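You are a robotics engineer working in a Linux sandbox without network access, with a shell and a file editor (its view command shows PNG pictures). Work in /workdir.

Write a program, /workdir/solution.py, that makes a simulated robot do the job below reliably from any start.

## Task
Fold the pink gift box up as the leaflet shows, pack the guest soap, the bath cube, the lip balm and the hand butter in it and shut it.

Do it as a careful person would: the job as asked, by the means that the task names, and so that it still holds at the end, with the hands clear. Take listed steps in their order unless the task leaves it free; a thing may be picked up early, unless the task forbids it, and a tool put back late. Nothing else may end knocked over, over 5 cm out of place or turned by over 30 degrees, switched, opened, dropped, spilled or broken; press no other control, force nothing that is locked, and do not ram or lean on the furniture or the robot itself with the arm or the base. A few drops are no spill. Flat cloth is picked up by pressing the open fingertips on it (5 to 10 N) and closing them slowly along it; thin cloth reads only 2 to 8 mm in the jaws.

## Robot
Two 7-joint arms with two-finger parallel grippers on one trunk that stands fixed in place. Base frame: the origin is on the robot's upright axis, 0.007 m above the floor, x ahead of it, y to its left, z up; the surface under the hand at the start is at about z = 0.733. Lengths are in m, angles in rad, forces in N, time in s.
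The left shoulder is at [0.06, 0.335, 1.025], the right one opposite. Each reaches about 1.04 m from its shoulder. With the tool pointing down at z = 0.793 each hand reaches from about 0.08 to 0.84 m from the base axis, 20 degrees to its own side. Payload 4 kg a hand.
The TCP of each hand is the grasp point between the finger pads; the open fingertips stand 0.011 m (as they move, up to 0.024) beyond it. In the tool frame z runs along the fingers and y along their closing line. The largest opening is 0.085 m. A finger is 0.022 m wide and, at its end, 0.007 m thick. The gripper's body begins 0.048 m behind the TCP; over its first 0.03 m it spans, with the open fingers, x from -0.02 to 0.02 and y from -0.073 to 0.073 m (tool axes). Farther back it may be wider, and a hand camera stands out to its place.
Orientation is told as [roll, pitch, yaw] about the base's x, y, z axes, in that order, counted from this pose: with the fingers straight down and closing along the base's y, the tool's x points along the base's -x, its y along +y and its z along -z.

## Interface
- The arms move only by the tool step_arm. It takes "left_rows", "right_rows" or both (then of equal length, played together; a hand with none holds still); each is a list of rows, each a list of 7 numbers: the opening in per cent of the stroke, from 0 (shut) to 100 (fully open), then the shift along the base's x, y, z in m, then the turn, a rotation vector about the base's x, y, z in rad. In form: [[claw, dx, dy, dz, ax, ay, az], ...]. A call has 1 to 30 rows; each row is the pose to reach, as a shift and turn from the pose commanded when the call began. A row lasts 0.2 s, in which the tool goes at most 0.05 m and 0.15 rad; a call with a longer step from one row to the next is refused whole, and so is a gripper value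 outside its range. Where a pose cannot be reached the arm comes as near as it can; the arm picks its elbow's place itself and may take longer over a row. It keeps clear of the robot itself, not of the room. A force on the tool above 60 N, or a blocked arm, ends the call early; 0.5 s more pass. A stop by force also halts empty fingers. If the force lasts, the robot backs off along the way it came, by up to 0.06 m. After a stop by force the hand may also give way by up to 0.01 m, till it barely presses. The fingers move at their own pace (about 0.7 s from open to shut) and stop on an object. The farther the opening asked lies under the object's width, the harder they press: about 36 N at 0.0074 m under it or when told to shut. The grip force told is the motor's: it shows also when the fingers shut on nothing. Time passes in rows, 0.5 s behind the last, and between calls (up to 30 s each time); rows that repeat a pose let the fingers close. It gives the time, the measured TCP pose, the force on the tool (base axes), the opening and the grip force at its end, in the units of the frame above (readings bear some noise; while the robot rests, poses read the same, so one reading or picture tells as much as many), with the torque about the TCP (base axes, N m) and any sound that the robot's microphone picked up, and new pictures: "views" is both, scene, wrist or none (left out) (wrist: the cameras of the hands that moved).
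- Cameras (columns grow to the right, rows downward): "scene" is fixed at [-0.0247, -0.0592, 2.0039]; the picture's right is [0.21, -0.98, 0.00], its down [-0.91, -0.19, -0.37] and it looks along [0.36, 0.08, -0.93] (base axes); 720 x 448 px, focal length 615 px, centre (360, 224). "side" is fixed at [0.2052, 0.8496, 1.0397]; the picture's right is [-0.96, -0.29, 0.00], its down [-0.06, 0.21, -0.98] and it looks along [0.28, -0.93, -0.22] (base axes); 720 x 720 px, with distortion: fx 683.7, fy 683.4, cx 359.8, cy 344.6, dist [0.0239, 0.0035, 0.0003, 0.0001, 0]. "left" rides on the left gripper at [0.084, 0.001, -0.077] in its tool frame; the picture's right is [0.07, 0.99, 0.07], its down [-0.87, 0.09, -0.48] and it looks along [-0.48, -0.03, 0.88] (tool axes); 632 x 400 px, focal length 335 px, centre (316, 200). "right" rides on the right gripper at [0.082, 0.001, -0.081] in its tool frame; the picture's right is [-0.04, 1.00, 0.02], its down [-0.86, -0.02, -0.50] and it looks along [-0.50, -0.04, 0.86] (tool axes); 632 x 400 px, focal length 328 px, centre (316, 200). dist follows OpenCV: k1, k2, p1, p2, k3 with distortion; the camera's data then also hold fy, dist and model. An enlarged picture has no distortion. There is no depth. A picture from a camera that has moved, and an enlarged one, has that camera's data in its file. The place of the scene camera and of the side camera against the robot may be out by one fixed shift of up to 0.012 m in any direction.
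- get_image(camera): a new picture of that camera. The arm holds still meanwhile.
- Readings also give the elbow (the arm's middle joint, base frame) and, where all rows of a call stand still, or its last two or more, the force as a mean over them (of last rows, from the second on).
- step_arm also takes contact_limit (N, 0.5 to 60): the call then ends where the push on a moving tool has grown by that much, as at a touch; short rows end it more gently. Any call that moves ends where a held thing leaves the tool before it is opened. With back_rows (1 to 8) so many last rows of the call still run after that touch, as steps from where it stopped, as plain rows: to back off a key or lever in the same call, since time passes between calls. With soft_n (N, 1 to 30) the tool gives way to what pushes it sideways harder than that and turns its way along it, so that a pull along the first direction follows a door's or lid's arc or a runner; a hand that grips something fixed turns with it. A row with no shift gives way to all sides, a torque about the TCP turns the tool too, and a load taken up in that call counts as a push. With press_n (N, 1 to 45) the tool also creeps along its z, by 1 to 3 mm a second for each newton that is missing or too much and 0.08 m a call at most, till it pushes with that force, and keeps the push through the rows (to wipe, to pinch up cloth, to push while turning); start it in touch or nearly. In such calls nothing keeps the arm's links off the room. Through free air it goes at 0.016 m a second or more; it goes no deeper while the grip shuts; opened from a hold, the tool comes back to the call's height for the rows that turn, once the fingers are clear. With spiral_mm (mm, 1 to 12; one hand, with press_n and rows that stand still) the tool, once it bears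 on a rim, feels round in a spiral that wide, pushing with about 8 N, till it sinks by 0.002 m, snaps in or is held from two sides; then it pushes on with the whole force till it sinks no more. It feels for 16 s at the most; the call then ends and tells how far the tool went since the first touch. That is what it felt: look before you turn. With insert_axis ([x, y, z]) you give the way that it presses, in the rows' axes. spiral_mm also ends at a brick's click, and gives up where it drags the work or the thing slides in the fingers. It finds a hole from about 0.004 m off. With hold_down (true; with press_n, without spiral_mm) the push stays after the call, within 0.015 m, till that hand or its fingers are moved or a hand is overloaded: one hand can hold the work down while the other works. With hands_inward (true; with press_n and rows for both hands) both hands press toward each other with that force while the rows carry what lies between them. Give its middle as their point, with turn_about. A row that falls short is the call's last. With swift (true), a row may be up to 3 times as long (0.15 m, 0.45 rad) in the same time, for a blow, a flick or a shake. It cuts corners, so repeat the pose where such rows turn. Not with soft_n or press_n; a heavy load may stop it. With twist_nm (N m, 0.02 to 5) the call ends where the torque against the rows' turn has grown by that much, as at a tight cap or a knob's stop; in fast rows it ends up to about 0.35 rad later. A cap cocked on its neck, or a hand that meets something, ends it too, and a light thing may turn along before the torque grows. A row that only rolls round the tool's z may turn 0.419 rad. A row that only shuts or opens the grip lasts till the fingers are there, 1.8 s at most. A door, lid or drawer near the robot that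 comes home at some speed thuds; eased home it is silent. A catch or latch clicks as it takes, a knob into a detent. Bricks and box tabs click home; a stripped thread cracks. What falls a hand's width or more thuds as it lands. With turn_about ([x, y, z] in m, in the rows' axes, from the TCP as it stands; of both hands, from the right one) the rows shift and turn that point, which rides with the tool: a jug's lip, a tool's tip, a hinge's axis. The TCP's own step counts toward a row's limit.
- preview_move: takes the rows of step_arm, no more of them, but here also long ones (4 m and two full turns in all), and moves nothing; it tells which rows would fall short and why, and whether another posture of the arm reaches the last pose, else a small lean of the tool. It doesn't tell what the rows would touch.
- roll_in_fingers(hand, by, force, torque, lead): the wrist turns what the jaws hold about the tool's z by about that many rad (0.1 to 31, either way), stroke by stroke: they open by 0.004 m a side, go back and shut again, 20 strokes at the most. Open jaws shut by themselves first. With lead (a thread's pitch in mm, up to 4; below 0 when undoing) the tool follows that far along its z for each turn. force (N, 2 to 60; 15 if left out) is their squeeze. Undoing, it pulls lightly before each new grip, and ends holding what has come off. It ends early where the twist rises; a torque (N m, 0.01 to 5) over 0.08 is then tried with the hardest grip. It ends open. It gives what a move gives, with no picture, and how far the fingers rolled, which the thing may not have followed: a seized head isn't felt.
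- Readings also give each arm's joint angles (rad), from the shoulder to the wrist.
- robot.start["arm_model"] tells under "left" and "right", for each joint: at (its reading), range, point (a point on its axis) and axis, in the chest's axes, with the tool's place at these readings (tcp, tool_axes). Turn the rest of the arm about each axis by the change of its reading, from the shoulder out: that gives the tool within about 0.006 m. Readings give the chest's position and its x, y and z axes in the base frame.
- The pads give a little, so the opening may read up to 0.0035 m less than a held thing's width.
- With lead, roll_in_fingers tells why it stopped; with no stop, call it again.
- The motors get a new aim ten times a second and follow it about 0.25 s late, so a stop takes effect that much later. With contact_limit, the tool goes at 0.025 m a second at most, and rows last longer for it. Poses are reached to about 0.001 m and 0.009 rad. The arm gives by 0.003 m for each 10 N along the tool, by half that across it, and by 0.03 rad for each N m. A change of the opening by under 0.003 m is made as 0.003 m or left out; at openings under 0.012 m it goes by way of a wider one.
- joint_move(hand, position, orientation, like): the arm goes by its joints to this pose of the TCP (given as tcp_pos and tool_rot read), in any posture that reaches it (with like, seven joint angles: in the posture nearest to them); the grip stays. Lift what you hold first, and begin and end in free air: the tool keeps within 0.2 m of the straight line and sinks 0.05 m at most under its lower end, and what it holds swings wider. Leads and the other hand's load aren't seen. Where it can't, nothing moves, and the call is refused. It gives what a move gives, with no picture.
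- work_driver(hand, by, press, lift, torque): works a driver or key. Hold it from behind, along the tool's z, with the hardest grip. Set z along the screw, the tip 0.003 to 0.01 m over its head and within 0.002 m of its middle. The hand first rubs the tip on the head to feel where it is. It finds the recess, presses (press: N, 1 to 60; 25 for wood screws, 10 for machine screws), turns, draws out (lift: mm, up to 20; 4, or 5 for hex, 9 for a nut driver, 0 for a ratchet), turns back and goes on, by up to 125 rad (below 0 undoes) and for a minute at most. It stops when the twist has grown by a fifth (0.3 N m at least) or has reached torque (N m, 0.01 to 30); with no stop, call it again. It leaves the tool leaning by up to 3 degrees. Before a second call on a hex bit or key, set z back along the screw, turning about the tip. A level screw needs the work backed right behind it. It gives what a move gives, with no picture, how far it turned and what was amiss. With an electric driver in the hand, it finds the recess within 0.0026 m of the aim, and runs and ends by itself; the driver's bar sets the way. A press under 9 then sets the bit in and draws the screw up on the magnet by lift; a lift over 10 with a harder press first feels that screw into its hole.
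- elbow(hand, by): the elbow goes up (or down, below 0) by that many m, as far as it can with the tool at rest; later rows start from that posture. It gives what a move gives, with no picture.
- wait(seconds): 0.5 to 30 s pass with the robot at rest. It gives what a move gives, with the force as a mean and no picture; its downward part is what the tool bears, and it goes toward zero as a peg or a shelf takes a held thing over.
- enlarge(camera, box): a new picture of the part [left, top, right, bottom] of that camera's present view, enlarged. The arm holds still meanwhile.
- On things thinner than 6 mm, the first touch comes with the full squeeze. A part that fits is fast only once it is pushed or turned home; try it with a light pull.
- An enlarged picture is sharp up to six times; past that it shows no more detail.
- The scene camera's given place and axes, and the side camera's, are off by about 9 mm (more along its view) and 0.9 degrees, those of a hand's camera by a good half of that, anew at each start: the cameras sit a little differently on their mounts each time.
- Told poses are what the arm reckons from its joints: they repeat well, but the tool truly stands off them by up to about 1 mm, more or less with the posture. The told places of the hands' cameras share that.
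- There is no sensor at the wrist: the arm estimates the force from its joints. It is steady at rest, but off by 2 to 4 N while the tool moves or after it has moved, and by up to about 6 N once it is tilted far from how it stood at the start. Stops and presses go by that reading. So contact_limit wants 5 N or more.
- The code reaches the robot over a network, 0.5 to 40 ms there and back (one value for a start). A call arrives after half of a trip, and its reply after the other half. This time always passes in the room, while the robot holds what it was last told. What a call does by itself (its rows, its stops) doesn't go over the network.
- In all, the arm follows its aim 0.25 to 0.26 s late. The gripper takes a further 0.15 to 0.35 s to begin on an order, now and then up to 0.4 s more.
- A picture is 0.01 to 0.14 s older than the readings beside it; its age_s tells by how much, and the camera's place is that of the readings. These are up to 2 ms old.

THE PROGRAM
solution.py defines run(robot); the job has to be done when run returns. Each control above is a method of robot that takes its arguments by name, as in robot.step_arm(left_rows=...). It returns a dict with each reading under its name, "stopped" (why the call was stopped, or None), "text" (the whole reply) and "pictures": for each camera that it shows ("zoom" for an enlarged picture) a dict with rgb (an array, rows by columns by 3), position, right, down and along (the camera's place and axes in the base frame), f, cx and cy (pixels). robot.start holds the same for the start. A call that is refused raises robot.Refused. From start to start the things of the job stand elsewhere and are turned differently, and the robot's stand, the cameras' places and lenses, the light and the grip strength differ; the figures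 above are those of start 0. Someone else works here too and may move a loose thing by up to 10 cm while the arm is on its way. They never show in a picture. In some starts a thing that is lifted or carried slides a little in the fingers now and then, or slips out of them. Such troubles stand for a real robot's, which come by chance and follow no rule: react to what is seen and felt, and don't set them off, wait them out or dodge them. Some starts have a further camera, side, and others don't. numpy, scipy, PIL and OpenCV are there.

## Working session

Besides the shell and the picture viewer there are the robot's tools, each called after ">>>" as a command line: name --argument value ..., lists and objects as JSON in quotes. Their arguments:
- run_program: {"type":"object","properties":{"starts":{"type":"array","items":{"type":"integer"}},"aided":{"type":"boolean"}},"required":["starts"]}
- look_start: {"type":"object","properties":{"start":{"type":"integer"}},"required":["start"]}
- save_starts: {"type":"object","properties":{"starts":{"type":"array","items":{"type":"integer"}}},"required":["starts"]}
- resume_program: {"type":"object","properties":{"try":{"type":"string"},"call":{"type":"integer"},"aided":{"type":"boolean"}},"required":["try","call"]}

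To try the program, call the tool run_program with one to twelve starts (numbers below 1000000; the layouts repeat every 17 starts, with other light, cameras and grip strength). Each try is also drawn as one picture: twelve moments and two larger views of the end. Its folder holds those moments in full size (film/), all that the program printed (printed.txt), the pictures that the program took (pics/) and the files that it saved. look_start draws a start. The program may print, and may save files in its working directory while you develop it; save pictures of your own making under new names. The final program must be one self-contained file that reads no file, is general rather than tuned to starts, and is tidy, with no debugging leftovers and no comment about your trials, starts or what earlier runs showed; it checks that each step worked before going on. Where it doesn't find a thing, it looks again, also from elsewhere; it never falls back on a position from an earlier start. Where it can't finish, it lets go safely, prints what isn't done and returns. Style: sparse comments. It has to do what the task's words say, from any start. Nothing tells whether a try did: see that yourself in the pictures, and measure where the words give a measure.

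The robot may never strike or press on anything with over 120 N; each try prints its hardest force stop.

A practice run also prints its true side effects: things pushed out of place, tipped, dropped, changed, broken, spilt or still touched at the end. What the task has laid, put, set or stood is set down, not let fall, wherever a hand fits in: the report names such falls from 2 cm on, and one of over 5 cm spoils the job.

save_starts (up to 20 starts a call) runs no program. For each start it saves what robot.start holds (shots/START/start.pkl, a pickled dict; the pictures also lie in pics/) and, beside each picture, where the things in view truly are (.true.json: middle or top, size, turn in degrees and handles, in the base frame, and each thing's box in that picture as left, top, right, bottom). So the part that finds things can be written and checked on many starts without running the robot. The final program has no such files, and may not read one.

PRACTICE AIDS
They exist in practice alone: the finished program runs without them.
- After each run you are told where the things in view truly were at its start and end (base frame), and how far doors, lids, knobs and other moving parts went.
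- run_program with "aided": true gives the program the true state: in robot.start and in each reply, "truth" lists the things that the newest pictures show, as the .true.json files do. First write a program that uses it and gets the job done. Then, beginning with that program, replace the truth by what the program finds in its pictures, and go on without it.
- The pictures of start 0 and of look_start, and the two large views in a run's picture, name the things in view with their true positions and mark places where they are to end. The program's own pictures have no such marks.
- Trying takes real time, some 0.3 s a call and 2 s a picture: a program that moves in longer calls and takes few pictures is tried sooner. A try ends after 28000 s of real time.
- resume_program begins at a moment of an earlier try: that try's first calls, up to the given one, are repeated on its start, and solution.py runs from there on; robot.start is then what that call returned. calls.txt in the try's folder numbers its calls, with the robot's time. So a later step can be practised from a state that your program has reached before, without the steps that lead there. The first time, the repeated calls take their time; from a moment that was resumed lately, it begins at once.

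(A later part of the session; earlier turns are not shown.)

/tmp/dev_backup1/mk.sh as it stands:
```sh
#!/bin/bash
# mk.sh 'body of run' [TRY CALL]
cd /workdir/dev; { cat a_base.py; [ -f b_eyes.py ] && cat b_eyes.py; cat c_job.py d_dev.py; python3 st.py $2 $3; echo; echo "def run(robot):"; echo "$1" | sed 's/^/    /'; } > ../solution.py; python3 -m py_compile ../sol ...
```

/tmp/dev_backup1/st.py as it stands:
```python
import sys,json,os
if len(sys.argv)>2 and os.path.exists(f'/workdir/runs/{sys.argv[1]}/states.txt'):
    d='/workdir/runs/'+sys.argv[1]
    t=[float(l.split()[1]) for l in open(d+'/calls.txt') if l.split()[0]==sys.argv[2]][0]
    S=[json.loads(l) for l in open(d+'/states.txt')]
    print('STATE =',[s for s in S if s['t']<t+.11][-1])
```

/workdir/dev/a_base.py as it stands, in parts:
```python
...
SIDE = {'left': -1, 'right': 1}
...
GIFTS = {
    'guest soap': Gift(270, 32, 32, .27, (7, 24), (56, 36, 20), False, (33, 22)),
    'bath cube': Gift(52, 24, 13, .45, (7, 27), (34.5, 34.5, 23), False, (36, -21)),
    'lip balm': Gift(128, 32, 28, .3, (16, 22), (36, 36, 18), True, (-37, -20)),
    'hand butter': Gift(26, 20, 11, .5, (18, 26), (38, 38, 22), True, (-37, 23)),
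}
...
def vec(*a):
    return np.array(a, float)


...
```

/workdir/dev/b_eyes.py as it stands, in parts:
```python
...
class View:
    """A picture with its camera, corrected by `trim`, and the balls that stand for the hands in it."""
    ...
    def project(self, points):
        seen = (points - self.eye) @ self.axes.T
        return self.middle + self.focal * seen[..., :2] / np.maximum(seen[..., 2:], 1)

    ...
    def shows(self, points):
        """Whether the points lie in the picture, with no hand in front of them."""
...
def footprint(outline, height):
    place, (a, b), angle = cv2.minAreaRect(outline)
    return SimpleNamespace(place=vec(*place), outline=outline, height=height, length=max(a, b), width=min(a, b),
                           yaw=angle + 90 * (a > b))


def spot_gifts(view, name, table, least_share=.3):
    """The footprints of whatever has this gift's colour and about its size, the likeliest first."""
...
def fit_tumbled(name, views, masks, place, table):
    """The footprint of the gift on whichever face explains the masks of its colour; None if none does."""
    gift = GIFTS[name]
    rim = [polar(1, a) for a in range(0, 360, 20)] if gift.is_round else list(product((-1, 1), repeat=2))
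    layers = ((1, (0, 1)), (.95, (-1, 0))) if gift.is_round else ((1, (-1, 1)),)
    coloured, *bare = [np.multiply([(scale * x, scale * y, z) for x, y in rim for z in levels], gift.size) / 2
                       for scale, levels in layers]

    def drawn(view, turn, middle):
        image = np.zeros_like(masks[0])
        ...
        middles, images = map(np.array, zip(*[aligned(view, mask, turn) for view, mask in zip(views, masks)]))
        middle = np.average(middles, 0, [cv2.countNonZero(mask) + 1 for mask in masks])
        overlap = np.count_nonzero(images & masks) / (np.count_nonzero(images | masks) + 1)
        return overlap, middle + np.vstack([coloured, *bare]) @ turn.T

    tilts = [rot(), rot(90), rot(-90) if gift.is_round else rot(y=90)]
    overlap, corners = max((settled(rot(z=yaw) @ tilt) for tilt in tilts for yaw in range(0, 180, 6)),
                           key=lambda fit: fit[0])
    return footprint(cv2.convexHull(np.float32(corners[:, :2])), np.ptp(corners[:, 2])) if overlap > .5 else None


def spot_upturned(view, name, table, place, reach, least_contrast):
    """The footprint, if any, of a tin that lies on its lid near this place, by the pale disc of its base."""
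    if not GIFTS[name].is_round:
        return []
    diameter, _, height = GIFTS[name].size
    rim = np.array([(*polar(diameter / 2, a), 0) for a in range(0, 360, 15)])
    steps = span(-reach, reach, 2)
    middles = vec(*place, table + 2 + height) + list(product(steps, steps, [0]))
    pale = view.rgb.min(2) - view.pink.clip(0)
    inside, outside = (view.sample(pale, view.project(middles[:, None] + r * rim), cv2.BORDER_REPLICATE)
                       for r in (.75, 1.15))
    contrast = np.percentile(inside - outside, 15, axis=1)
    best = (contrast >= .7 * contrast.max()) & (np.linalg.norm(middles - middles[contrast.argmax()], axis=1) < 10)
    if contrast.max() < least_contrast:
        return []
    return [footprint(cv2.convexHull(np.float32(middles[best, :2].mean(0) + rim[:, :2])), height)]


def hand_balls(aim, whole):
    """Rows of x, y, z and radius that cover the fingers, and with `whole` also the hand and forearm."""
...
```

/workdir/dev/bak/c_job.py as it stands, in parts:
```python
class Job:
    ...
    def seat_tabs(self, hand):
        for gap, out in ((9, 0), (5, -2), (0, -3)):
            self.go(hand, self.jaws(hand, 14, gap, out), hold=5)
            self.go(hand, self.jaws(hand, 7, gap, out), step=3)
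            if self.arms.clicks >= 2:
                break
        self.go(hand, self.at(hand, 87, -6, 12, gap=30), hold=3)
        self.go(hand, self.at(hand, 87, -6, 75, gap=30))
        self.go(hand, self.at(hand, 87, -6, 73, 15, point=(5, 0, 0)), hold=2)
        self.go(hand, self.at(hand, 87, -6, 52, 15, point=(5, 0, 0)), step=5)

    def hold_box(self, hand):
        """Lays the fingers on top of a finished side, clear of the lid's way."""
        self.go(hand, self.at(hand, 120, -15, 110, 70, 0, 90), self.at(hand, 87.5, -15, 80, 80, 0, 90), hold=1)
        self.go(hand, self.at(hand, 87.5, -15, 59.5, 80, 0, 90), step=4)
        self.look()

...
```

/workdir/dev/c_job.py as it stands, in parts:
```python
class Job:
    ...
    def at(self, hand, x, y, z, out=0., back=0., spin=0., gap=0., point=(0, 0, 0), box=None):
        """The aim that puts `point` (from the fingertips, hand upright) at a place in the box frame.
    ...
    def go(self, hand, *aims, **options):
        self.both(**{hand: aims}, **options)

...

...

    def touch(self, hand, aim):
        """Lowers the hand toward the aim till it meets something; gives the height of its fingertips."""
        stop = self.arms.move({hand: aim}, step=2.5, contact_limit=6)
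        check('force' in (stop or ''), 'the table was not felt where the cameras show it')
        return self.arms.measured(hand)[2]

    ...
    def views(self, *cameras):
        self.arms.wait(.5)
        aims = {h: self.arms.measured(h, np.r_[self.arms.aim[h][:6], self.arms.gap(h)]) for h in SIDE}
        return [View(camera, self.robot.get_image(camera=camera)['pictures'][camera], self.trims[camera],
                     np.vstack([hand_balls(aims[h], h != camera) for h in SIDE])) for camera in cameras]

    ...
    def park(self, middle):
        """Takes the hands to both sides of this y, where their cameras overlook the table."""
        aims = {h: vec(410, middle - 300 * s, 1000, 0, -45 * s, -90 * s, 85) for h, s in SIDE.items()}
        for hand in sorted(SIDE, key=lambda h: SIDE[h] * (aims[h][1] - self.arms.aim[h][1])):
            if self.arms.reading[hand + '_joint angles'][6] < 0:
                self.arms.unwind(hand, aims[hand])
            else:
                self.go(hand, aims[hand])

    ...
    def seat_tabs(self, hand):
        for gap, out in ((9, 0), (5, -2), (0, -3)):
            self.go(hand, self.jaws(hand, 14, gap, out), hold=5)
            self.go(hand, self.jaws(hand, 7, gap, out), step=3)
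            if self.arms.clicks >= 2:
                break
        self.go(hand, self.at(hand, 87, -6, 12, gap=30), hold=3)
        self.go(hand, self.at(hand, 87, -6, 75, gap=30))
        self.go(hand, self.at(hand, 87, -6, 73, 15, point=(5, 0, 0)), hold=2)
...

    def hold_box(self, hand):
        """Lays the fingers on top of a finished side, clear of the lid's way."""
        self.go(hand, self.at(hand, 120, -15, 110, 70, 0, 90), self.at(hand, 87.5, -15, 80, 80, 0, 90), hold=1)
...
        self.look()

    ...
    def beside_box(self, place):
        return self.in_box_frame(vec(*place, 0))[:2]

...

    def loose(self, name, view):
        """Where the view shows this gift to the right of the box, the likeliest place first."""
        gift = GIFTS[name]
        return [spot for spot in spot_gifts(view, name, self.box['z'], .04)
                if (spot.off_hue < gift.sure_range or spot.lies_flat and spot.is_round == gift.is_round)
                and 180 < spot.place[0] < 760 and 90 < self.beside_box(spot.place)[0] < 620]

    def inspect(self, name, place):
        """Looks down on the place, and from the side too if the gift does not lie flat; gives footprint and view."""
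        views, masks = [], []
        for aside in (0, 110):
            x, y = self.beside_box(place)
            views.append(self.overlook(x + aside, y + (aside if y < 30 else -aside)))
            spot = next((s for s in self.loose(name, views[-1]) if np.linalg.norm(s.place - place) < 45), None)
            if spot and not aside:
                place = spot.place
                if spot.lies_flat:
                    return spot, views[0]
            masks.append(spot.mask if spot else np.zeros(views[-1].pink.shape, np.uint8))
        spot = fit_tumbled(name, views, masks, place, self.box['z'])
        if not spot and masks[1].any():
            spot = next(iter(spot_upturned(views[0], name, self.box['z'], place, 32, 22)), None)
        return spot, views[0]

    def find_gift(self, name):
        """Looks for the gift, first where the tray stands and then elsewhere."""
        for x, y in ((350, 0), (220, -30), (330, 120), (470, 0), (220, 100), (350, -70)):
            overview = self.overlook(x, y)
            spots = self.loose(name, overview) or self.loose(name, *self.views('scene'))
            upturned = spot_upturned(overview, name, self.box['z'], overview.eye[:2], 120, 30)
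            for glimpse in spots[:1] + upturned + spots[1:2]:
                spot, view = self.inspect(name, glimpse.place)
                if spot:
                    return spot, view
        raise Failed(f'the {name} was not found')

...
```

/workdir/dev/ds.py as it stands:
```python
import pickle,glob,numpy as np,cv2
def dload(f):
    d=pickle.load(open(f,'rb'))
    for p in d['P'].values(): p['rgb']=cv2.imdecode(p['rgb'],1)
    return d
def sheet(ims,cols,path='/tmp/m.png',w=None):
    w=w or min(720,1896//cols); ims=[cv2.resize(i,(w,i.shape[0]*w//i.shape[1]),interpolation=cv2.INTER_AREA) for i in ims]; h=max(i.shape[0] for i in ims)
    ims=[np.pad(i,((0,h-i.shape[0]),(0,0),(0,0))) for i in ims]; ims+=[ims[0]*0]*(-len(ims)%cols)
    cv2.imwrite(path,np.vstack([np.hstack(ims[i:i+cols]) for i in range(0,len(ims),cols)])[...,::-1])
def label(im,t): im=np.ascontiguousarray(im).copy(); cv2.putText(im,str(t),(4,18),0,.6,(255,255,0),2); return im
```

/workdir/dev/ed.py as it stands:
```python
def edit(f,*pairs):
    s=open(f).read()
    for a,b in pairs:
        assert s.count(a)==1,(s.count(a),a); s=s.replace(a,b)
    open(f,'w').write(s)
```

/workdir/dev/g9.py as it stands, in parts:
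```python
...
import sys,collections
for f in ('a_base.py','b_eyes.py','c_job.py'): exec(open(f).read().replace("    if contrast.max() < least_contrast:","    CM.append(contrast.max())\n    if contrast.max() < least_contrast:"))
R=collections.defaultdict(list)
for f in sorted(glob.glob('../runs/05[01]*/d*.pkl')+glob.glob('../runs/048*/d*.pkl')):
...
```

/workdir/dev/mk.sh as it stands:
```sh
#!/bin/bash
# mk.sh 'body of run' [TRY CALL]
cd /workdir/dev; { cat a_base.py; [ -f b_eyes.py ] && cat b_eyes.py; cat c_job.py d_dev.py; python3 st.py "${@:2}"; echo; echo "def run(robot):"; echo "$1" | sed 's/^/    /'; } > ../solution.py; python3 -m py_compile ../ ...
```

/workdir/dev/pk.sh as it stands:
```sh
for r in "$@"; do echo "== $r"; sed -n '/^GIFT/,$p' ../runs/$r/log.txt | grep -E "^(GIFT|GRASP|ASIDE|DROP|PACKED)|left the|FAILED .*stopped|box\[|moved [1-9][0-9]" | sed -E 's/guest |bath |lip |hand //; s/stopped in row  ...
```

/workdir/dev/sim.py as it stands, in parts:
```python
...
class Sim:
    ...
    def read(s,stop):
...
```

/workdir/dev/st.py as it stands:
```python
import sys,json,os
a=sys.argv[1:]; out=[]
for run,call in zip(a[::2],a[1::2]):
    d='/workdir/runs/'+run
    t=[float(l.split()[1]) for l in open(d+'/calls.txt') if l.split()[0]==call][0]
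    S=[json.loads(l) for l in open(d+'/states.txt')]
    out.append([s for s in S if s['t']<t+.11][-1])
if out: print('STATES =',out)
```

```bash
cd /workdir/dev; cat > e1.py <<'EOF'
from ed import edit
edit('c_job.py',
('''    def touch(self, hand, aim):
''','''    def hold_down(self, hand, force):
        """Has the hand push down from where it stands, and keep that up even when the other arm is stopped."""
        self.go(hand, self.arms.aim[hand], hold=8, press_n=force, hold_down=True, insert_axis=[0, 0, -1])

    def touch(self, hand, aim):
'''),
('''        self.go(hand, self.at(hand, 87, -6, 52, 15, point=(5, 0, 0)), step=5)
''','''        self.go(hand, self.at(hand, 87, -6, 60, 15, point=(5, 0, 0)), step=5)
        self.hold_down(hand, 15)
'''),
('''        self.go(hand, self.at(hand, 87.5, -15, 59.5, 80, 0, 90), step=4)
''','''        self.hold_down(hand, 28)
'''))
EOF
python3 e1.py; rm e1.py; ./pk.sh 052_start313 052_start315 2>/dev/null || bash pk.sh 052_start313 052_start315
```

```text
== 052_start313
GIFT d33 soap [319 45] 55x36x20 flat err [0 -0] z15 tilt 0
GRASP spin 82 w 55 gap 54 True
DROP soap drop 180
PACKED soap False [180 -12 11]
GIFT d40 soap [181 -12] 52x34x20 flat err [0 1] z11 tilt 0
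GRASP spin 90 w 36 gap 35 True
ASIDE 50
GIFT d44 soap [211 -10] 52x34x20 flat err [1 0] z11 tilt 0
GRASP spin -0 w 52 gap 54 True
PACKED soap True [33 22 14]
GIFT d49 cube [385 -49] 36x35x23 flat err [2 1] z16 tilt 0
GRASP spin 92 w 35 gap 35 True
DROP cube tumble 118
PACKED cube False [123 -35 19]
GIFT d58 cube [125 -34] 35x23x34 FIT err [-1 2] z19 tilt 90
GRASP spin 90 w 37 gap 35 True
ASIDE 50
552.3 set_aside Re[-83 -24 20]F[-1 0 1] Rgap44.0 the held thing left the tool
552.3 FAILED ['hover'] an arm was stopped: the held thing left the tool
PACKED cube False [123 -35 19]
GIFT d67 cube [125 -34] 35x23x34 FIT err [-1 2] z19 tilt 90
GRASP spin 90 w 37 gap 35 True
ASIDE 50
GIFT d72 cube [212 -10] 35x23x34 FIT err [-0 2] z19 tilt 90
GRASP spin 96 w 35 gap 37 True
ASIDE 50
GIFT d76 cube [220 -10] 34x34x23 flat err [1 1] z12 tilt 180
GIFT d79 cube [220 -10] 34x34x23 flat err [1 1] z12 tilt 180
GRASP spin 90 w 34 gap 35 True
PACKED cube True [37 -22 15]
GIFT d84 balm [319 -47] 38x37x18 flat err [1 -0] z15 tilt 0
GRASP spin 81 w 38 gap 38 True
DROP balm tumble 170
PACKED balm False [172 -28 21]
GIFT d93 balm [172 -28] 36x18x35 FIT err [0 0] z21 tilt 85
GRASP spin 90 w 39 gap 40 True
ASIDE 50
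GIFT d98 balm [212 -10] 36x18x35 FIT err [-1 0] z20 tilt 85
GIFT d102 balm [212 -10] 36x18x35 FIT err [-1 0] z20 tilt 85
GRASP spin 72 w 36 gap 38 True
ASIDE 50
GIFT d107 balm [220 -10] 36x36x18 FIT err [-1 1] z10 tilt 180
GIFT d111 balm [221 -10] 36x36x18 FIT err [-1 1] z10 tilt 180
GRASP spin 82 w 36 gap 37 True
PACKED balm True [-37 -21 13]
GIFT d116 butter [379 43] 39x39x22 flat err [1 0] z17 tilt 0
GRASP spin 86 w 39 gap 40 True
DROP butter tumble 135
PACKED butter False [142 -28 22]
GIFT d125 butter [142 -27] 38x22x37 FIT err [-0 1] z22 tilt 87
GRASP spin 90 w 39 gap 40 True
ASIDE 50
GIFT d130 butter [211 -10] 38x22x37 FIT err [-0 1] z21 tilt 87
GIFT d134 butter [211 -10] 38x22x37 FIT err [-0 1] z21 tilt 87
GRASP spin 96 w 38 gap 40 True
ASIDE 50
PACKED butter False [217 -8 12]
PACKED butter False [217 -8 12]
PACKED butter False [217 -8 12]
== 052_start315
GIFT d33 soap [317 50] 52x34x20 flat err [-0 0] z14 tilt 0
GRASP spin 91 w 52 gap 52 True
DROP soap tumble 135
PACKED soap False [139 -21 17]
GIFT d42 soap [138 -21] 56x20x36 FIT err [1 -1] z17 tilt 90
GRASP spin 90 w 58 gap 52 True
ASIDE 50
GIFT d48 soap [209 -9] 56x20x36 FIT err [0 -0] z17 tilt 90
GRASP spin 95 w 56 gap 53 True
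ASIDE 50
GIFT d52 soap [218 -10] 51x33x20 flat err [0 0] z10 tilt 180
GRASP spin 90 w 51 gap 52 True
PACKED soap True [33 21 13]
GIFT d57 cube [371 -50] 34x34x23 flat err [0 1] z16 tilt 0
GRASP spin 100 w 34 gap 49 False
GIFT d61 cube [360 -21] 34x34x23 flat err [-0 0] z16 tilt 0
GRASP spin 190 w 34 gap 33 True
DROP cube tumble 118
PACKED cube False [126 -20 17]
GIFT d70 cube [126 -20] 35x23x34 FIT err [-0 0] z17 tilt 90
GRASP spin 90 w 36 gap 33 True
ASIDE 50
GIFT d76 cube [210 -10] 34x23x34 FIT err [-1 0] z17 tilt 90
GRASP spin 89 w 34 gap 33 True
ASIDE 50
GIFT d80 cube [219 -11] 33x33x23 flat err [0 1] z12 tilt 180
GRASP spin 90 w 33 gap 33 True
PACKED cube True [36 -21 15]
GIFT d85 balm [304 -40] 33x33x18 flat err [1 0] z13 tilt 0
GRASP spin 74 w 33 gap 34 True
DROP balm tumble 170
PACKED balm False [178 -10 18]
GIFT d94 balm [178 -9] 36x18x35 FIT err [-1 0] z18 tilt 94
GIFT d99 balm [178 -9] 36x18x35 FIT err [-1 0] z18 tilt 94
GRASP spin 90 w 39 gap 36 True
ASIDE 50
GIFT d104 balm [211 -9] 36x18x35 FIT err [-1 1] z17 tilt 94
GIFT d108 balm [211 -8] 36x18x35 FIT err [-1 1] z17 tilt 94
GRASP spin 71 w 36 gap 34 True
ASIDE 50
GIFT d117 balm [219 -7] 36x36x18 FIT err [1 0] z9 tilt 180
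GIFT d124 balm [218 -7] 36x36x18 FIT err [0 -1] z9 tilt 180
GRASP spin 81 w 36 gap 33 True
PACKED balm True [-38 -20 12]
GIFT d129 butter [380 40] 34x33x22 flat err [-0 0] z15 tilt 0
GRASP spin 85 w 34 gap 34 True
DROP butter tumble 170
PACKED butter False [201 -56 18]
GIFT d138 butter [202 -55] 38x22x37 FIT err [-1 1] z18 tilt 87
GIFT d143 butter [202 -54] 38x22x37 FIT err [-2 1] z18 tilt 87
GRASP spin 71 w 38 gap 34 True
ASIDE 50
PACKED butter False [216 -10 11]
PACKED butter False [216 -10 11]
PACKED butter False [216 -10 11]
```

```bash
cd /workdir/dev; grep -n "hold_down" c_job.py; cat > g10.py <<'EOF'
from ds import *
import sys
for f in ('a_base.py','b_eyes.py','c_job.py'): exec(open(f).read().replace("    if contrast.max() < least_contrast:","    CM.append(contrast.max())\n    if contrast.max() < least_contrast:"))
n='hand butter'; ims=[]
for r,a,b in (('052_start313',136,146),('052_start315',145,155)):
  for i in range(a,b):
    f=f'../runs/{r}/d{i:03d}.pkl'; d=dload(f)
    if d['fn']!='overlook': continue
    j=Job.__new__(Job); j.box=d['box']; C=vec(*d['T'][n]['centre'])*1000; cam='right'
    CM=[]; v=View(cam,d['P'][cam],d['trims'][cam],np.vstack([hand_balls(d['aim'][h],h!=cam) for h in SIDE]))
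    s=spot_upturned(v,n,j.box['z'],v.eye[:2],120,0)
    print(r[-3:],i,j.beside_box(v.eye[:2]).round(),round(d['T'][n]['tilt']),'up %.0f'%CM[0],(s[0].place-C[:2]).round(),'all',[((x.place-C[:2]).round().tolist(),round(x.off_hue)) for x in spot_gifts(v,n,j.box['z'],.04)][:3],'loose',len(j.loose(n,v)))
    p=v.project(C).astype(int)
    if v.shows(C[None])[0]:
        im=np.pad(d['P'][cam]['rgb'],((60,60),(60,60),(0,0)))[p[1]:p[1]+120,p[0]:p[0]+120]; ims.append(label(cv2.resize(im,(240,240)),f'{r[-3:]} {i}'))
sheet(ims,6,w=240)
EOF
python3 g10.py
```

```text
68:    def hold_down(self, hand, force):
70:        self.go(hand, self.arms.aim[hand], hold=8, press_n=force, hold_down=True, insert_axis=[0, 0, -1])
446:        self.hold_down(hand, 15)
451:        self.hold_down(hand, 28)
313 137 [355.   2.] 180 up 3 [-73. -94.] all [] loose 0
313 139 [224. -28.] 180 up 68 [-1.  0.] all [] loose 0
313 141 [221.  -8.] 180 up 80 [-1. -1.] all [] loose 0
313 142 [331. 102.] 180 up 107 [ 1. -3.] all [] loose 0
313 143 [335. 121.] 180 up 11 [10. -7.] all [] loose 0
313 145 [474.   2.] 180 up 4 [ 122. -276.] all [] loose 0
315 146 [351.   1.] 180 up 4 [ -55. -209.] all [] loose 0
315 148 [221. -29.] 180 up 61 [-0.  0.] all [] loose 0
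315 150 [217.  -9.] 180 up 66 [0. 0.] all [] loose 0
315 151 [326. 101.] 180 up 11 [4. 0.] all [] loose 0
315 152 [331. 121.] 180 up 7 [234. -50.] all [] loose 0
315 154 [471.   1.] 180 up 4 [ -16. -181.] all [] loose 0
```

View /tmp/m.png

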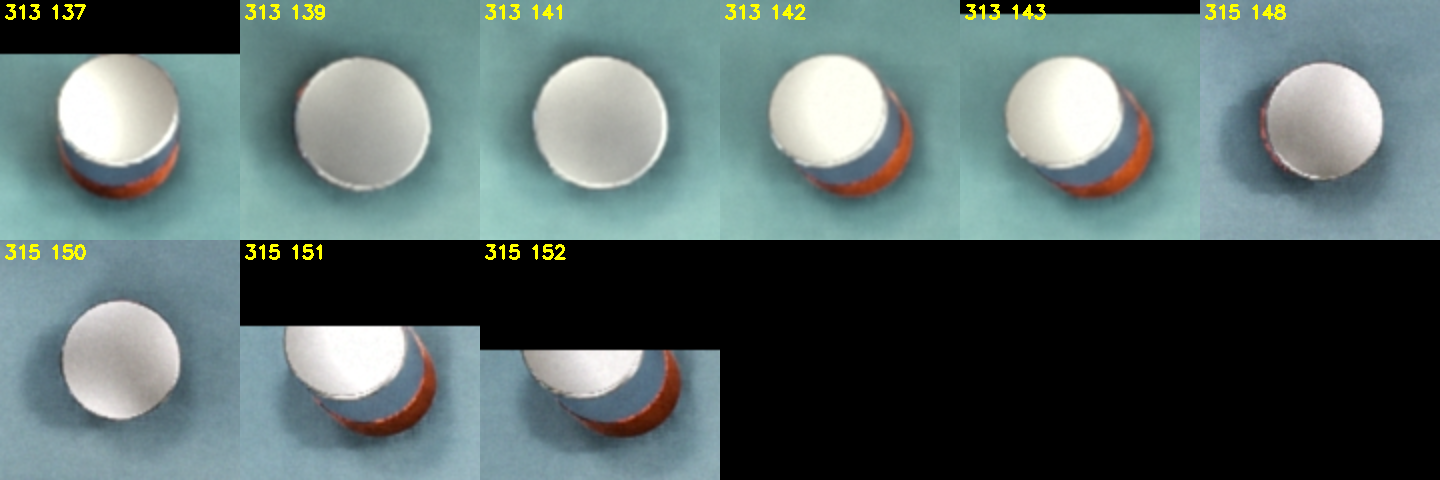

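```bash
cd /workdir/dev; cat > g11.py <<'EOF'
from ds import *
for f in ('a_base.py','b_eyes.py','c_job.py'): exec(open(f).read())
n='hand butter'
for r,i in (('052_start313',137),('052_start313',142),('052_start315',151)):
    d=dload(f'../runs/{r}/d{i:03d}.pkl'); C=vec(*d['T'][n]['centre'])*1000; cam='right'
    v=View(cam,d['P'][cam],d['trims'][cam],np.vstack([hand_balls(d['aim'][h],h!=cam) for h in SIDE])); p=v.project(C).astype(int)
    H=cv2.cvtColor(v.rgb/255,cv2.COLOR_RGB2HSV)[max(0,p[1]-50):p[1]+50,p[0]-50:p[0]+50].reshape(-1,3)
    m=(H[:,0]<46)&(H[:,1]>.45); print(r,i,m.sum(),np.percentile(H[m],(10,50,90),axis=0).round(2).tolist(), (m&(H[:,0]>6)&(H[:,1]>np.interp(H[:,0],(10,22),(.8,.5)))).sum(),[((s.place-C[:2]).round(),round(s.length),round(s.width)) for s in spot_gifts(v,n,d['box']['z'],1e-4)])
EOF
python3 g11.py
```

```text
052_start313 137 267 [[9.47, 0.5, 0.25], [13.48, 0.66, 0.46], [15.96, 0.79, 0.71]] 98 []
052_start313 142 363 [[12.02, 0.5, 0.47], [16.01, 0.7, 0.59], [18.46, 0.82, 0.71]] 216 [(array([ 21., -21.]), 18, 3)]
052_start315 151 411 [[11.08, 0.52, 0.28], [14.51, 0.77, 0.39], [16.39, 0.86, 0.56]] 261 [(array([ 19., -18.]), 15, 2)]
```

```bash
cd /workdir/dev; cat > e1.py <<'EOF'
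from ed import edit
edit('c_job.py',
('''    def loose(self, name, view):
        """Where the view shows this gift to the right of the box, the likeliest place first."""
        gift = GIFTS[name]
        return [spot for spot in spot_gifts(view, name, self.box['z'], .04)
                if (spot.off_hue < gift.sure_range or spot.lies_flat and spot.is_round == gift.is_round)
                and 180 < spot.place[0] < 760 and 90 < self.beside_box(spot.place)[0] < 620]
''','''    def right_of_box(self, spots):
        return [spot for spot in spots if 180 < spot.place[0] < 760 and 90 < self.beside_box(spot.place)[0] < 620]

    def loose(self, name, view):
        """Where the view shows this gift to the right of the box, the likeliest place first."""
        gift = GIFTS[name]
        return [spot for spot in self.right_of_box(spot_gifts(view, name, self.box['z'], .04))
                if spot.off_hue < gift.sure_range or spot.lies_flat and spot.is_round == gift.is_round]
'''),
('''        spot = fit_tumbled(name, views, masks, place, self.box['z'])
        if not spot and masks[1].any():
            spot = next(iter(spot_upturned(views[0], name, self.box['z'], place, 32, 22)), None)
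        return spot, views[0]
''','''        spots = (fit_tumbled(name, views, masks, place, self.box['z'])
                 or spot_upturned(views[0], name, self.box['z'], place, 32, 22 if masks[1].any() else 50))
        return self.right_of_box(spots), views[0]
'''),
('''                    return spot, views[0]
''','''                    return [spot], views[0]
'''),
('''does not lie flat; gives footprint and view."""''','''does not lie flat; gives footprints and view."""'''),
('''            upturned = spot_upturned(overview, name, self.box['z'], overview.eye[:2], 120, 30)
''','''            upturned = self.right_of_box(spot_upturned(overview, name, self.box['z'], overview.eye[:2], 120, 30))
'''),
('''                spot, view = self.inspect(name, glimpse.place)
                if spot:
                    return spot, view
''','''                found, view = self.inspect(name, glimpse.place)
                if found:
                    return found[0], view
'''))
edit('b_eyes.py',
('''    """The footprint of the gift on whichever face explains the masks of its colour; None if none does."""''','''    """The footprint, if any, of the gift on whichever face explains the masks of its colour."""'''),
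('''    return footprint(cv2.convexHull(np.float32(corners[:, :2])), np.ptp(corners[:, 2])) if overlap > .5 else None''','''    return [footprint(cv2.convexHull(np.float32(corners[:, :2])), np.ptp(corners[:, 2]))] if overlap > .5 else []'''))
EOF
python3 e1.py; rm e1.py; awk 'length>120' a_base.py b_eyes.py c_job.py; sed -n '/^1091/p' ../runs/052_start312/log.txt; for r in ../runs/04[6-8]* ../runs/052*; do echo $(basename $r) $(grep -E "^[0-9.]+ tuck_flap" $r/log.txt | grep -E "tf=1" | head -1 | cut -d' ' -f3-) $(grep -oE "tuck_flap moved.*" $r/log.txt | grep -oE "tf~[0-9]+"); done | awk 'NF>1'
```

```text
1091.6 tuck_flap Re[-1 -1 9]F[5 -5 16] l=9 rlG=-20 tf=118
046_start102 Re[-1 -1 1]F[-3 -0 8] l=4 tf=122 rlG=-12 tf~73
046_start107 Re[-0 -1 1]F[-0 1 7] tf=122 l=5 rlG=-14 tf~82
046_start109 Re[-0 -1 3]F[3 2 7] l=7 rlG=-15 tf=119 tf~78
046_start116 Re[-1 -3 7]F[-3 1 12] l=8 rlG=-18 tf=119 tf~71
046_start200 Re[-0 -3 5]F[-1 -3 8] l=7 tf=120 rlG=-15 tf~67
046_start201 Re[-1 -1 8]F[1 0 12] l=8 tf=119 rlG=-20 tf~19 tf~18 tf~24
046_start202 Re[-0 -2 5]F[-2 -0 9] rlG=-15 l=5 tf=121 tf~23 tf~25 tf~73
046_start203 Re[-0 -1 3]F[4 -4 10] rlG=-15 l=7 tf=123 tf~81
047_start201 Re[1 -1 5]F[1 1 8] l=5 tf=121 rlG=-16 tf~66
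047_start202 Re[-1 -1 2]F[0 -1 8] rlG=-14 l=5 tf=122 tf~25 tf~72
047_start204 Re[0 -0 1]F[-0 -7 1] rlG=-12 tf=122 l=5 tf~73
047_start205 Re[0 -1 3]F[1 -4 9] l=7 rlG=-18 tf=121 tf~72
047_start206 Re[-0 -3 7]F[-1 -5 9] rlG=-16 l=8 tf=119 tf~63
047_start207 Re[-0 -0 4]F[-3 1 3] rlG=-15 tf=123 l=5 tf~68
047_start208 Re[-1 -2 4]F[-1 -2 13] l=6 rlG=-18 tf=121 tf~71
048_start213 l=6 tf=122 rlG=-14 tf~73
052_start305 Re[-0 -0 2]F[-3 -6 8] l=5 rlG=-13 tf=122 tf~71
052_start310 l=5 rlG=-13 tf=122 tf~75
052_start312 Re[-1 -1 9]F[5 -5 16] l=9 rlG=-20 tf=118 tf~62
052_start314 box[2 3 1 0 0] l=5 rlG=-14 tf=122 tf~73
```

```bash
cd /workdir/dev; ./mk.sh 'Dev(robot).run()'; cat sm.py
```

```text
import sys,glob,re,numpy as np,collections
for r in sorted(glob.glob(f'../runs/{sys.argv[1]}*')):
    o=[]; F=collections.defaultdict(float); mm=1
    for l in open(r+'/log.txt'):
        w=l.split()
        for m in re.findall(r'F\[(.*?)\]',l): F[w[1]]=max(F[w[1]],np.linalg.norm(np.array(m.split(),float)))
        if 'FAILED' in l: o.append(w[0]+' FAIL '+l.split(']')[-1].strip()[:50])
        elif 'out of reach' in l: o.append(f'{w[0]} {w[1]} OOR')
        elif 'left the tool' in l: o.append(f'{w[0]} {w[1]} LEFT')
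        elif 'stopped' in l and w[1] not in ('touch',): o.append(f'{w[0]} {w[1]} stop')
        elif 'SYNC' in l: o.append(f'{w[0]} {w[1]} SYNC')
        if 'heard' in l and 'thud' in l: o.append(f'{w[0]} {w[1]} THUD')
        if w[1]=='LOOK':
            m=float(w[7]); mv=float(w[5]); e=re.search(r'err \[(.*)\]',l); e=np.abs(np.array(e[1].split(','),float)) if e else np.zeros(5)
            if m<.7 or mv>9 or max(e[0],e[1],e[3])>2.5: o.append(f'{w[0]} {w[2]} {w[3]} mv{mv:.0f} m{m} e{e[:2].max():.0f}')
        if w[0]=='PACKED' and 'False' in l: o.append(l.strip())
    print(r[8:],'; '.join(o),'|',' '.join(f'{k}:{v:.0f}' for k,v in F.items() if v>36))
```

>>> run_program --starts '[320,321,322,323,324,325,326,327,328,329]' --aided true

```text
start 320: the program ran to its end; ended at 720 s after 471 calls; force stops 0; side effects: none; picture: runs/055_start320/film.png
truly, at the start (base frame, m): pink gift box middle [0.316, 0.218, 0.748], turned -101.0 degrees; guest soap middle [0.425, -0.152, 0.76], turned -16.0 degrees; pink gift box inside top [0.32, 0.217, 0.75], turned -101.0 degrees; bath cube middle [0.307, -0.173, 0.761], turned -116.0 degrees; lip balm middle [0.334, -0.113, 0.76], turned -110.0 degrees; hand butter middle [0.399, -0.209, 0.761], turned -110.0 degrees; gift tray middle [0.367, -0.16, 0.753], turned -110.0 degrees; pink gift box lid middle [0.477, 0.186, 0.748], turned to -0.0 degrees (shut 90.0, open 0.0); pink gift box back wall middle [0.398, 0.202, 0.748], turned to -0.0 degrees (shut 90.0, open 0.0); pink gift box right lid wing middle [0.458, 0.087, 0.748], turned to 0.0 degrees (shut 90.0, open 0.0); pink gift box right back ear middle [0.375, 0.093, 0.748], turned to 0.0 degrees (shut 90.0, open 0.0); pink gift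 box tuck flap middle [0.554, 0.171, 0.748], turned to -0.0 degrees (shut 90.0, open 0.0); pink gift box left lid wing middle [0.497, 0.285, 0.748], turned to 0.0 degrees (shut 90.0, open 0.0); pink gift box right outer wall middle [0.293, 0.1, 0.748], turned to -0.0 degrees (shut 90.0, open 0.0); pink gift box left back ear middle [0.418, 0.311, 0.748], turned to 0.0 degrees (shut 90.0, open 0.0); pink gift box right wall top middle [0.286, 0.069, 0.748], turned to 0.0 degrees (shut 90.0, open 0.0)
truly, at the end (base frame, m): pink gift box middle [0.448, 0.108, 0.748], turned -89.0 degrees; guest soap middle [0.473, 0.074, 0.759], turned 89.0 degrees; pink gift box inside top [0.452, 0.108, 0.75], turned -89.0 degrees; bath cube middle [0.428, 0.069, 0.76], turned -1.0 degrees; lip balm middle [0.431, 0.143, 0.759], turned -21.0 degrees; hand butter middle [0.473, 0.146, 0.76], turned -20.0 degrees; pink gift box left wall top middle [0.446, 0.196, 0.807], turned to 81.2 degrees (shut 90.0, open 0.0); pink gift box right wall top middle [0.45, 0.02, 0.806], turned to 93.8 degrees (shut 90.0, open 0.0); pink gift box left outer wall middle [0.446, 0.199, 0.778], turned to 89.6 degrees (shut 90.0, open 0.0); pink gift box right outer wall middle [0.45, 0.017, 0.778], turned to 89.5 degrees (shut 90.0, open 0.0); pink gift box left inner wall middle [0.446, 0.192, 0.779], turned to 98.0 degrees (shut 90.0, open 0.0); pink gift box left front ear middle [0.416, 0.195, 0.776], turned to 89.6 degrees (shut 90.0, open 0.0); pink gift box right front ear middle [0.42, 0.02, 0.776], turned to 89.5 degrees (shut 90.0, open 0.0); pink gift box right inner wall middle [0.45, 0.024, 0.777], turned to 85.5 degrees (shut 90.0, open 0.0); pink gift box right lid wing middle [0.451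, 0.03, 0.783], turned to 93.6 degrees (shut 90.0, open 0.0); pink gift box left lid wing middle [0.447, 0.186, 0.783], turned to 94.7 degrees (shut 90.0, open 0.0)
truly, parts that move: pink gift box lid turns from 90 (shut) to 0 (open) degrees: -0 at the start, -1.5 to 91.2 on the way, 91.2 at the end; pink gift box back wall turns from 90 (shut) to 0 (open) degrees: -0 at the start, -0 to 151.8 on the way, 91.2 at the end; pink gift box right lid wing turns from 90 (shut) to 0 (open) degrees: 0 at the start, -13.7 to 161.2 on the way, 93.6 at the end; pink gift box right back ear turns from 90 (shut) to 0 (open) degrees: 0 at the start, -40.5 to 156.4 on the way, 89.5 at the end; pink gift box tuck flap turns from 90 (shut) to 0 (open) degrees: -0 at the start, -0 to 122.4 on the way, 88.3 at the end; pink gift box left lid wing turns from 90 (shut) to 0 (open) degrees: 0 at the start, 0 to 160.3 on the way, 94.7 at the end; pink gift box right outer wall turns from 90 (shut) to 0 (open) degrees: -0 at the start, -0 to 90.5 on the way, 89.5 at the end; pink gift box left back ear turns from 90 (shut) to 0 (open) degrees: 0 at the start, -40.5 to 156 on the way, 89.5 at the end
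The box is folded, packed and shut.

start 321: the program ran to its end; ended at 707 s after 473 calls; force stops 0; side effects: none; picture: runs/055_start321/film.png
truly, at the start (base frame, m): pink gift box middle [0.441, 0.157, 0.751], turned -76.0 degrees; guest soap middle [0.461, -0.172, 0.764], turned 10.0 degrees; pink gift box inside top [0.445, 0.158, 0.752], turned -76.0 degrees; bath cube middle [0.446, -0.248, 0.764], turned -78.0 degrees; lip balm middle [0.373, -0.176, 0.763], turned -84.0 degrees; hand butter middle [0.359, -0.238, 0.764], turned 82.0 degrees; pink gift box right back ear middle [0.547, 0.069, 0.751], turned to 0.0 degrees (shut 90.0, open 0.0); pink gift box back wall middle [0.521, 0.177, 0.751], turned to -0.0 degrees (shut 90.0, open 0.0); pink gift box right outer wall middle [0.47, 0.041, 0.751], turned to -0.0 degrees (shut 90.0, open 0.0); pink gift box right lid wing middle [0.625, 0.099, 0.751], turned to 0.0 degrees (shut 90.0, open 0.0); pink gift box lid middle [0.6, 0.197, 0.751], turned to -0.0 degrees (shut 90.0, open 0.0); pink gift box right wall top middle [0.477, 0.009, 0.751], turned to 0.0 degrees (shut 90.0, open 0.0); gift tray middle [0.418, -0.204, 0.756], turned -84.0 degrees; pink gift box right inner wall middle [0.485, -0.021, 0.751], turned to 0.0 degrees (shut 90.0, open 0.0); pink gift box right front ear middle [0.388, 0.03, 0.751], turned to -0.0 degrees (shut 90.0, open 0.0); pink gift box front wall middle [0.36, 0.137, 0.751], turned to 0.0 degrees (shut 90.0, open 0.0)
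truly, at the end (base frame, m): pink gift box middle [0.446, 0.109, 0.751], turned -89.0 degrees; guest soap middle [0.467, 0.076, 0.762], turned 89.0 degrees; pink gift box inside top [0.45, 0.109, 0.752], turned -89.0 degrees; bath cube middle [0.422, 0.072, 0.763], turned 0.0 degrees; lip balm middle [0.425, 0.145, 0.762], turned 8.0 degrees; hand butter middle [0.469, 0.147, 0.763], turned 157.0 degrees; pink gift box right wall top middle [0.447, 0.021, 0.809], turned to 92.9 degrees (shut 90.0, open 0.0); pink gift box left wall top middle [0.445, 0.197, 0.809], turned to 91.9 degrees (shut 90.0, open 0.0); pink gift box right outer wall middle [0.447, 0.018, 0.78], turned to 89.5 degrees (shut 90.0, open 0.0); pink gift box left outer wall middle [0.445, 0.2, 0.78], turned to 89.5 degrees (shut 90.0, open 0.0); pink gift box right front ear middle [0.416, 0.021, 0.779], turned to 89.5 degrees (shut 90.0, open 0.0); pink gift box right inner wall middle [0.447, 0.025, 0.78], turned to 86.3 degrees (shut 90.0, open 0.0); pink gift box left front ear middle [0.414, 0.197, 0.779], turned to 89.5 degrees (shut 90.0, open 0.0); pink gift box left inner wall middle [0.445, 0.193, 0.78], turned to 87.4 degrees (shut 90.0, open 0.0); pink gift box right lid wing middle [0.447, 0.032, 0.786], turned to 96.5 degrees (shut 90.0, open 0.0); pink gift box left lid wing middle [0.446, 0.186, 0.786], turned to 97.4 degrees (shut 90.0, open 0.0)
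truly, parts that move: pink gift box right back ear turns from 90 (shut) to 0 (open) degrees: 0 at the start, -30.4 to 156.8 on the way, 89.5 at the end; pink gift box back wall turns from 90 (shut) to 0 (open) degrees: -0 at the start, -0 to 149.8 on the way, 91.1 at the end; pink gift box right outer wall turns from 90 (shut) to 0 (open) degrees: -0 at the start, -0 to 90.5 on the way, 89.5 at the end; pink gift box right lid wing turns from 90 (shut) to 0 (open) degrees: 0 at the start, -12.6 to 165.3 on the way, 96.5 at the end; pink gift box lid turns from 90 (shut) to 0 (open) degrees: -0 at the start, -1.3 to 91.4 on the way, 91.3 at the end; pink gift box right wall top turns from 90 (shut) to 0 (open) degrees: 0 at the start, 0 to 94.1 on the way, 92.9 at the end; pink gift box right inner wall turns from 90 (shut) to 0 (open) degrees: 0 at the start, 0 to 103.9 on the way, 86.3 at the end; pink gift box right front ear turns from 90 (shut) to 0 (open) degrees: -0 at the start, -25.1 to 157.5 on the way, 89.5 at the end
The box is folded, packed and shut.

start 322: the program ran to its end; ended at 700 s after 462 calls; force stops 0; side effects: none; picture: runs/055_start322/film.png
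truly, at the start (base frame, m): pink gift box middle [0.409, 0.134, 0.74], turned -137.0 degrees; guest soap middle [0.45, -0.234, 0.752], turned -4.0 degrees; pink gift box inside top [0.411, 0.131, 0.741], turned -137.0 degrees; bath cube middle [0.337, -0.277, 0.754], turned -104.0 degrees; lip balm middle [0.351, -0.215, 0.752], turned -98.0 degrees; hand butter middle [0.437, -0.292, 0.754], turned -98.0 degrees; gift tray middle [0.394, -0.253, 0.745], turned -98.0 degrees; pink gift box left lid wing middle [0.595, 0.082, 0.74], turned to 0.0 degrees (shut 90.0, open 0.0); pink gift box lid middle [0.521, 0.014, 0.74], turned to -0.0 degrees (shut 90.0, open 0.0); pink gift box back wall middle [0.465, 0.073, 0.74], turned to -0.0 degrees (shut 90.0, open 0.0); pink gift box left back ear middle [0.546, 0.15, 0.74], turned to 0.0 degrees (shut 90.0, open 0.0); pink gift box tuck flap middle [0.574, -0.043, 0.74], turned to -0.0 degrees (shut 90.0, open 0.0); pink gift box left outer wall middle [0.496, 0.216, 0.74], turned to -0.0 degrees (shut 90.0, open 0.0); pink gift box right lid wing middle [0.448, -0.055, 0.74], turned to 0.0 degrees (shut 90.0, open 0.0); pink gift box left wall top middle [0.52, 0.238, 0.74], turned to 0.0 degrees (shut 90.0, open 0.0); pink gift box right back ear middle [0.383, -0.001, 0.74], turned to 0.0 degrees (shut 90.0, open 0.0)
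truly, at the end (base frame, m): pink gift box middle [0.444, 0.109, 0.74], turned -90.0 degrees; guest soap middle [0.466, 0.076, 0.751], turned 89.0 degrees; pink gift box inside top [0.448, 0.109, 0.741], turned -90.0 degrees; bath cube middle [0.423, 0.073, 0.753], turned -1.0 degrees; lip balm middle [0.425, 0.146, 0.751], turned -10.0 degrees; hand butter middle [0.469, 0.147, 0.752], turned -15.0 degrees; pink gift box left wall top middle [0.443, 0.197, 0.798], turned to 92.8 degrees (shut 90.0, open 0.0); pink gift box right wall top middle [0.444, 0.021, 0.798], turned to 92.7 degrees (shut 90.0, open 0.0); pink gift box left outer wall middle [0.443, 0.2, 0.769], turned to 89.5 degrees (shut 90.0, open 0.0); pink gift box right outer wall middle [0.444, 0.018, 0.769], turned to 89.5 degrees (shut 90.0, open 0.0); pink gift box left front ear middle [0.413, 0.197, 0.768], turned to 89.5 degrees (shut 90.0, open 0.0); pink gift box left inner wall middle [0.443, 0.193, 0.769], turned to 86.5 degrees (shut 90.0, open 0.0); pink gift box right inner wall middle [0.444, 0.025, 0.769], turned to 86.6 degrees (shut 90.0, open 0.0); pink gift box right front ear middle [0.413, 0.021, 0.768], turned to 89.5 degrees (shut 90.0, open 0.0); pink gift box left lid wing middle [0.444, 0.187, 0.775], turned to 94.9 degrees (shut 90.0, open 0.0); pink gift box right lid wing middle [0.444, 0.031, 0.775], turned to 93.9 degrees (shut 90.0, open 0.0)
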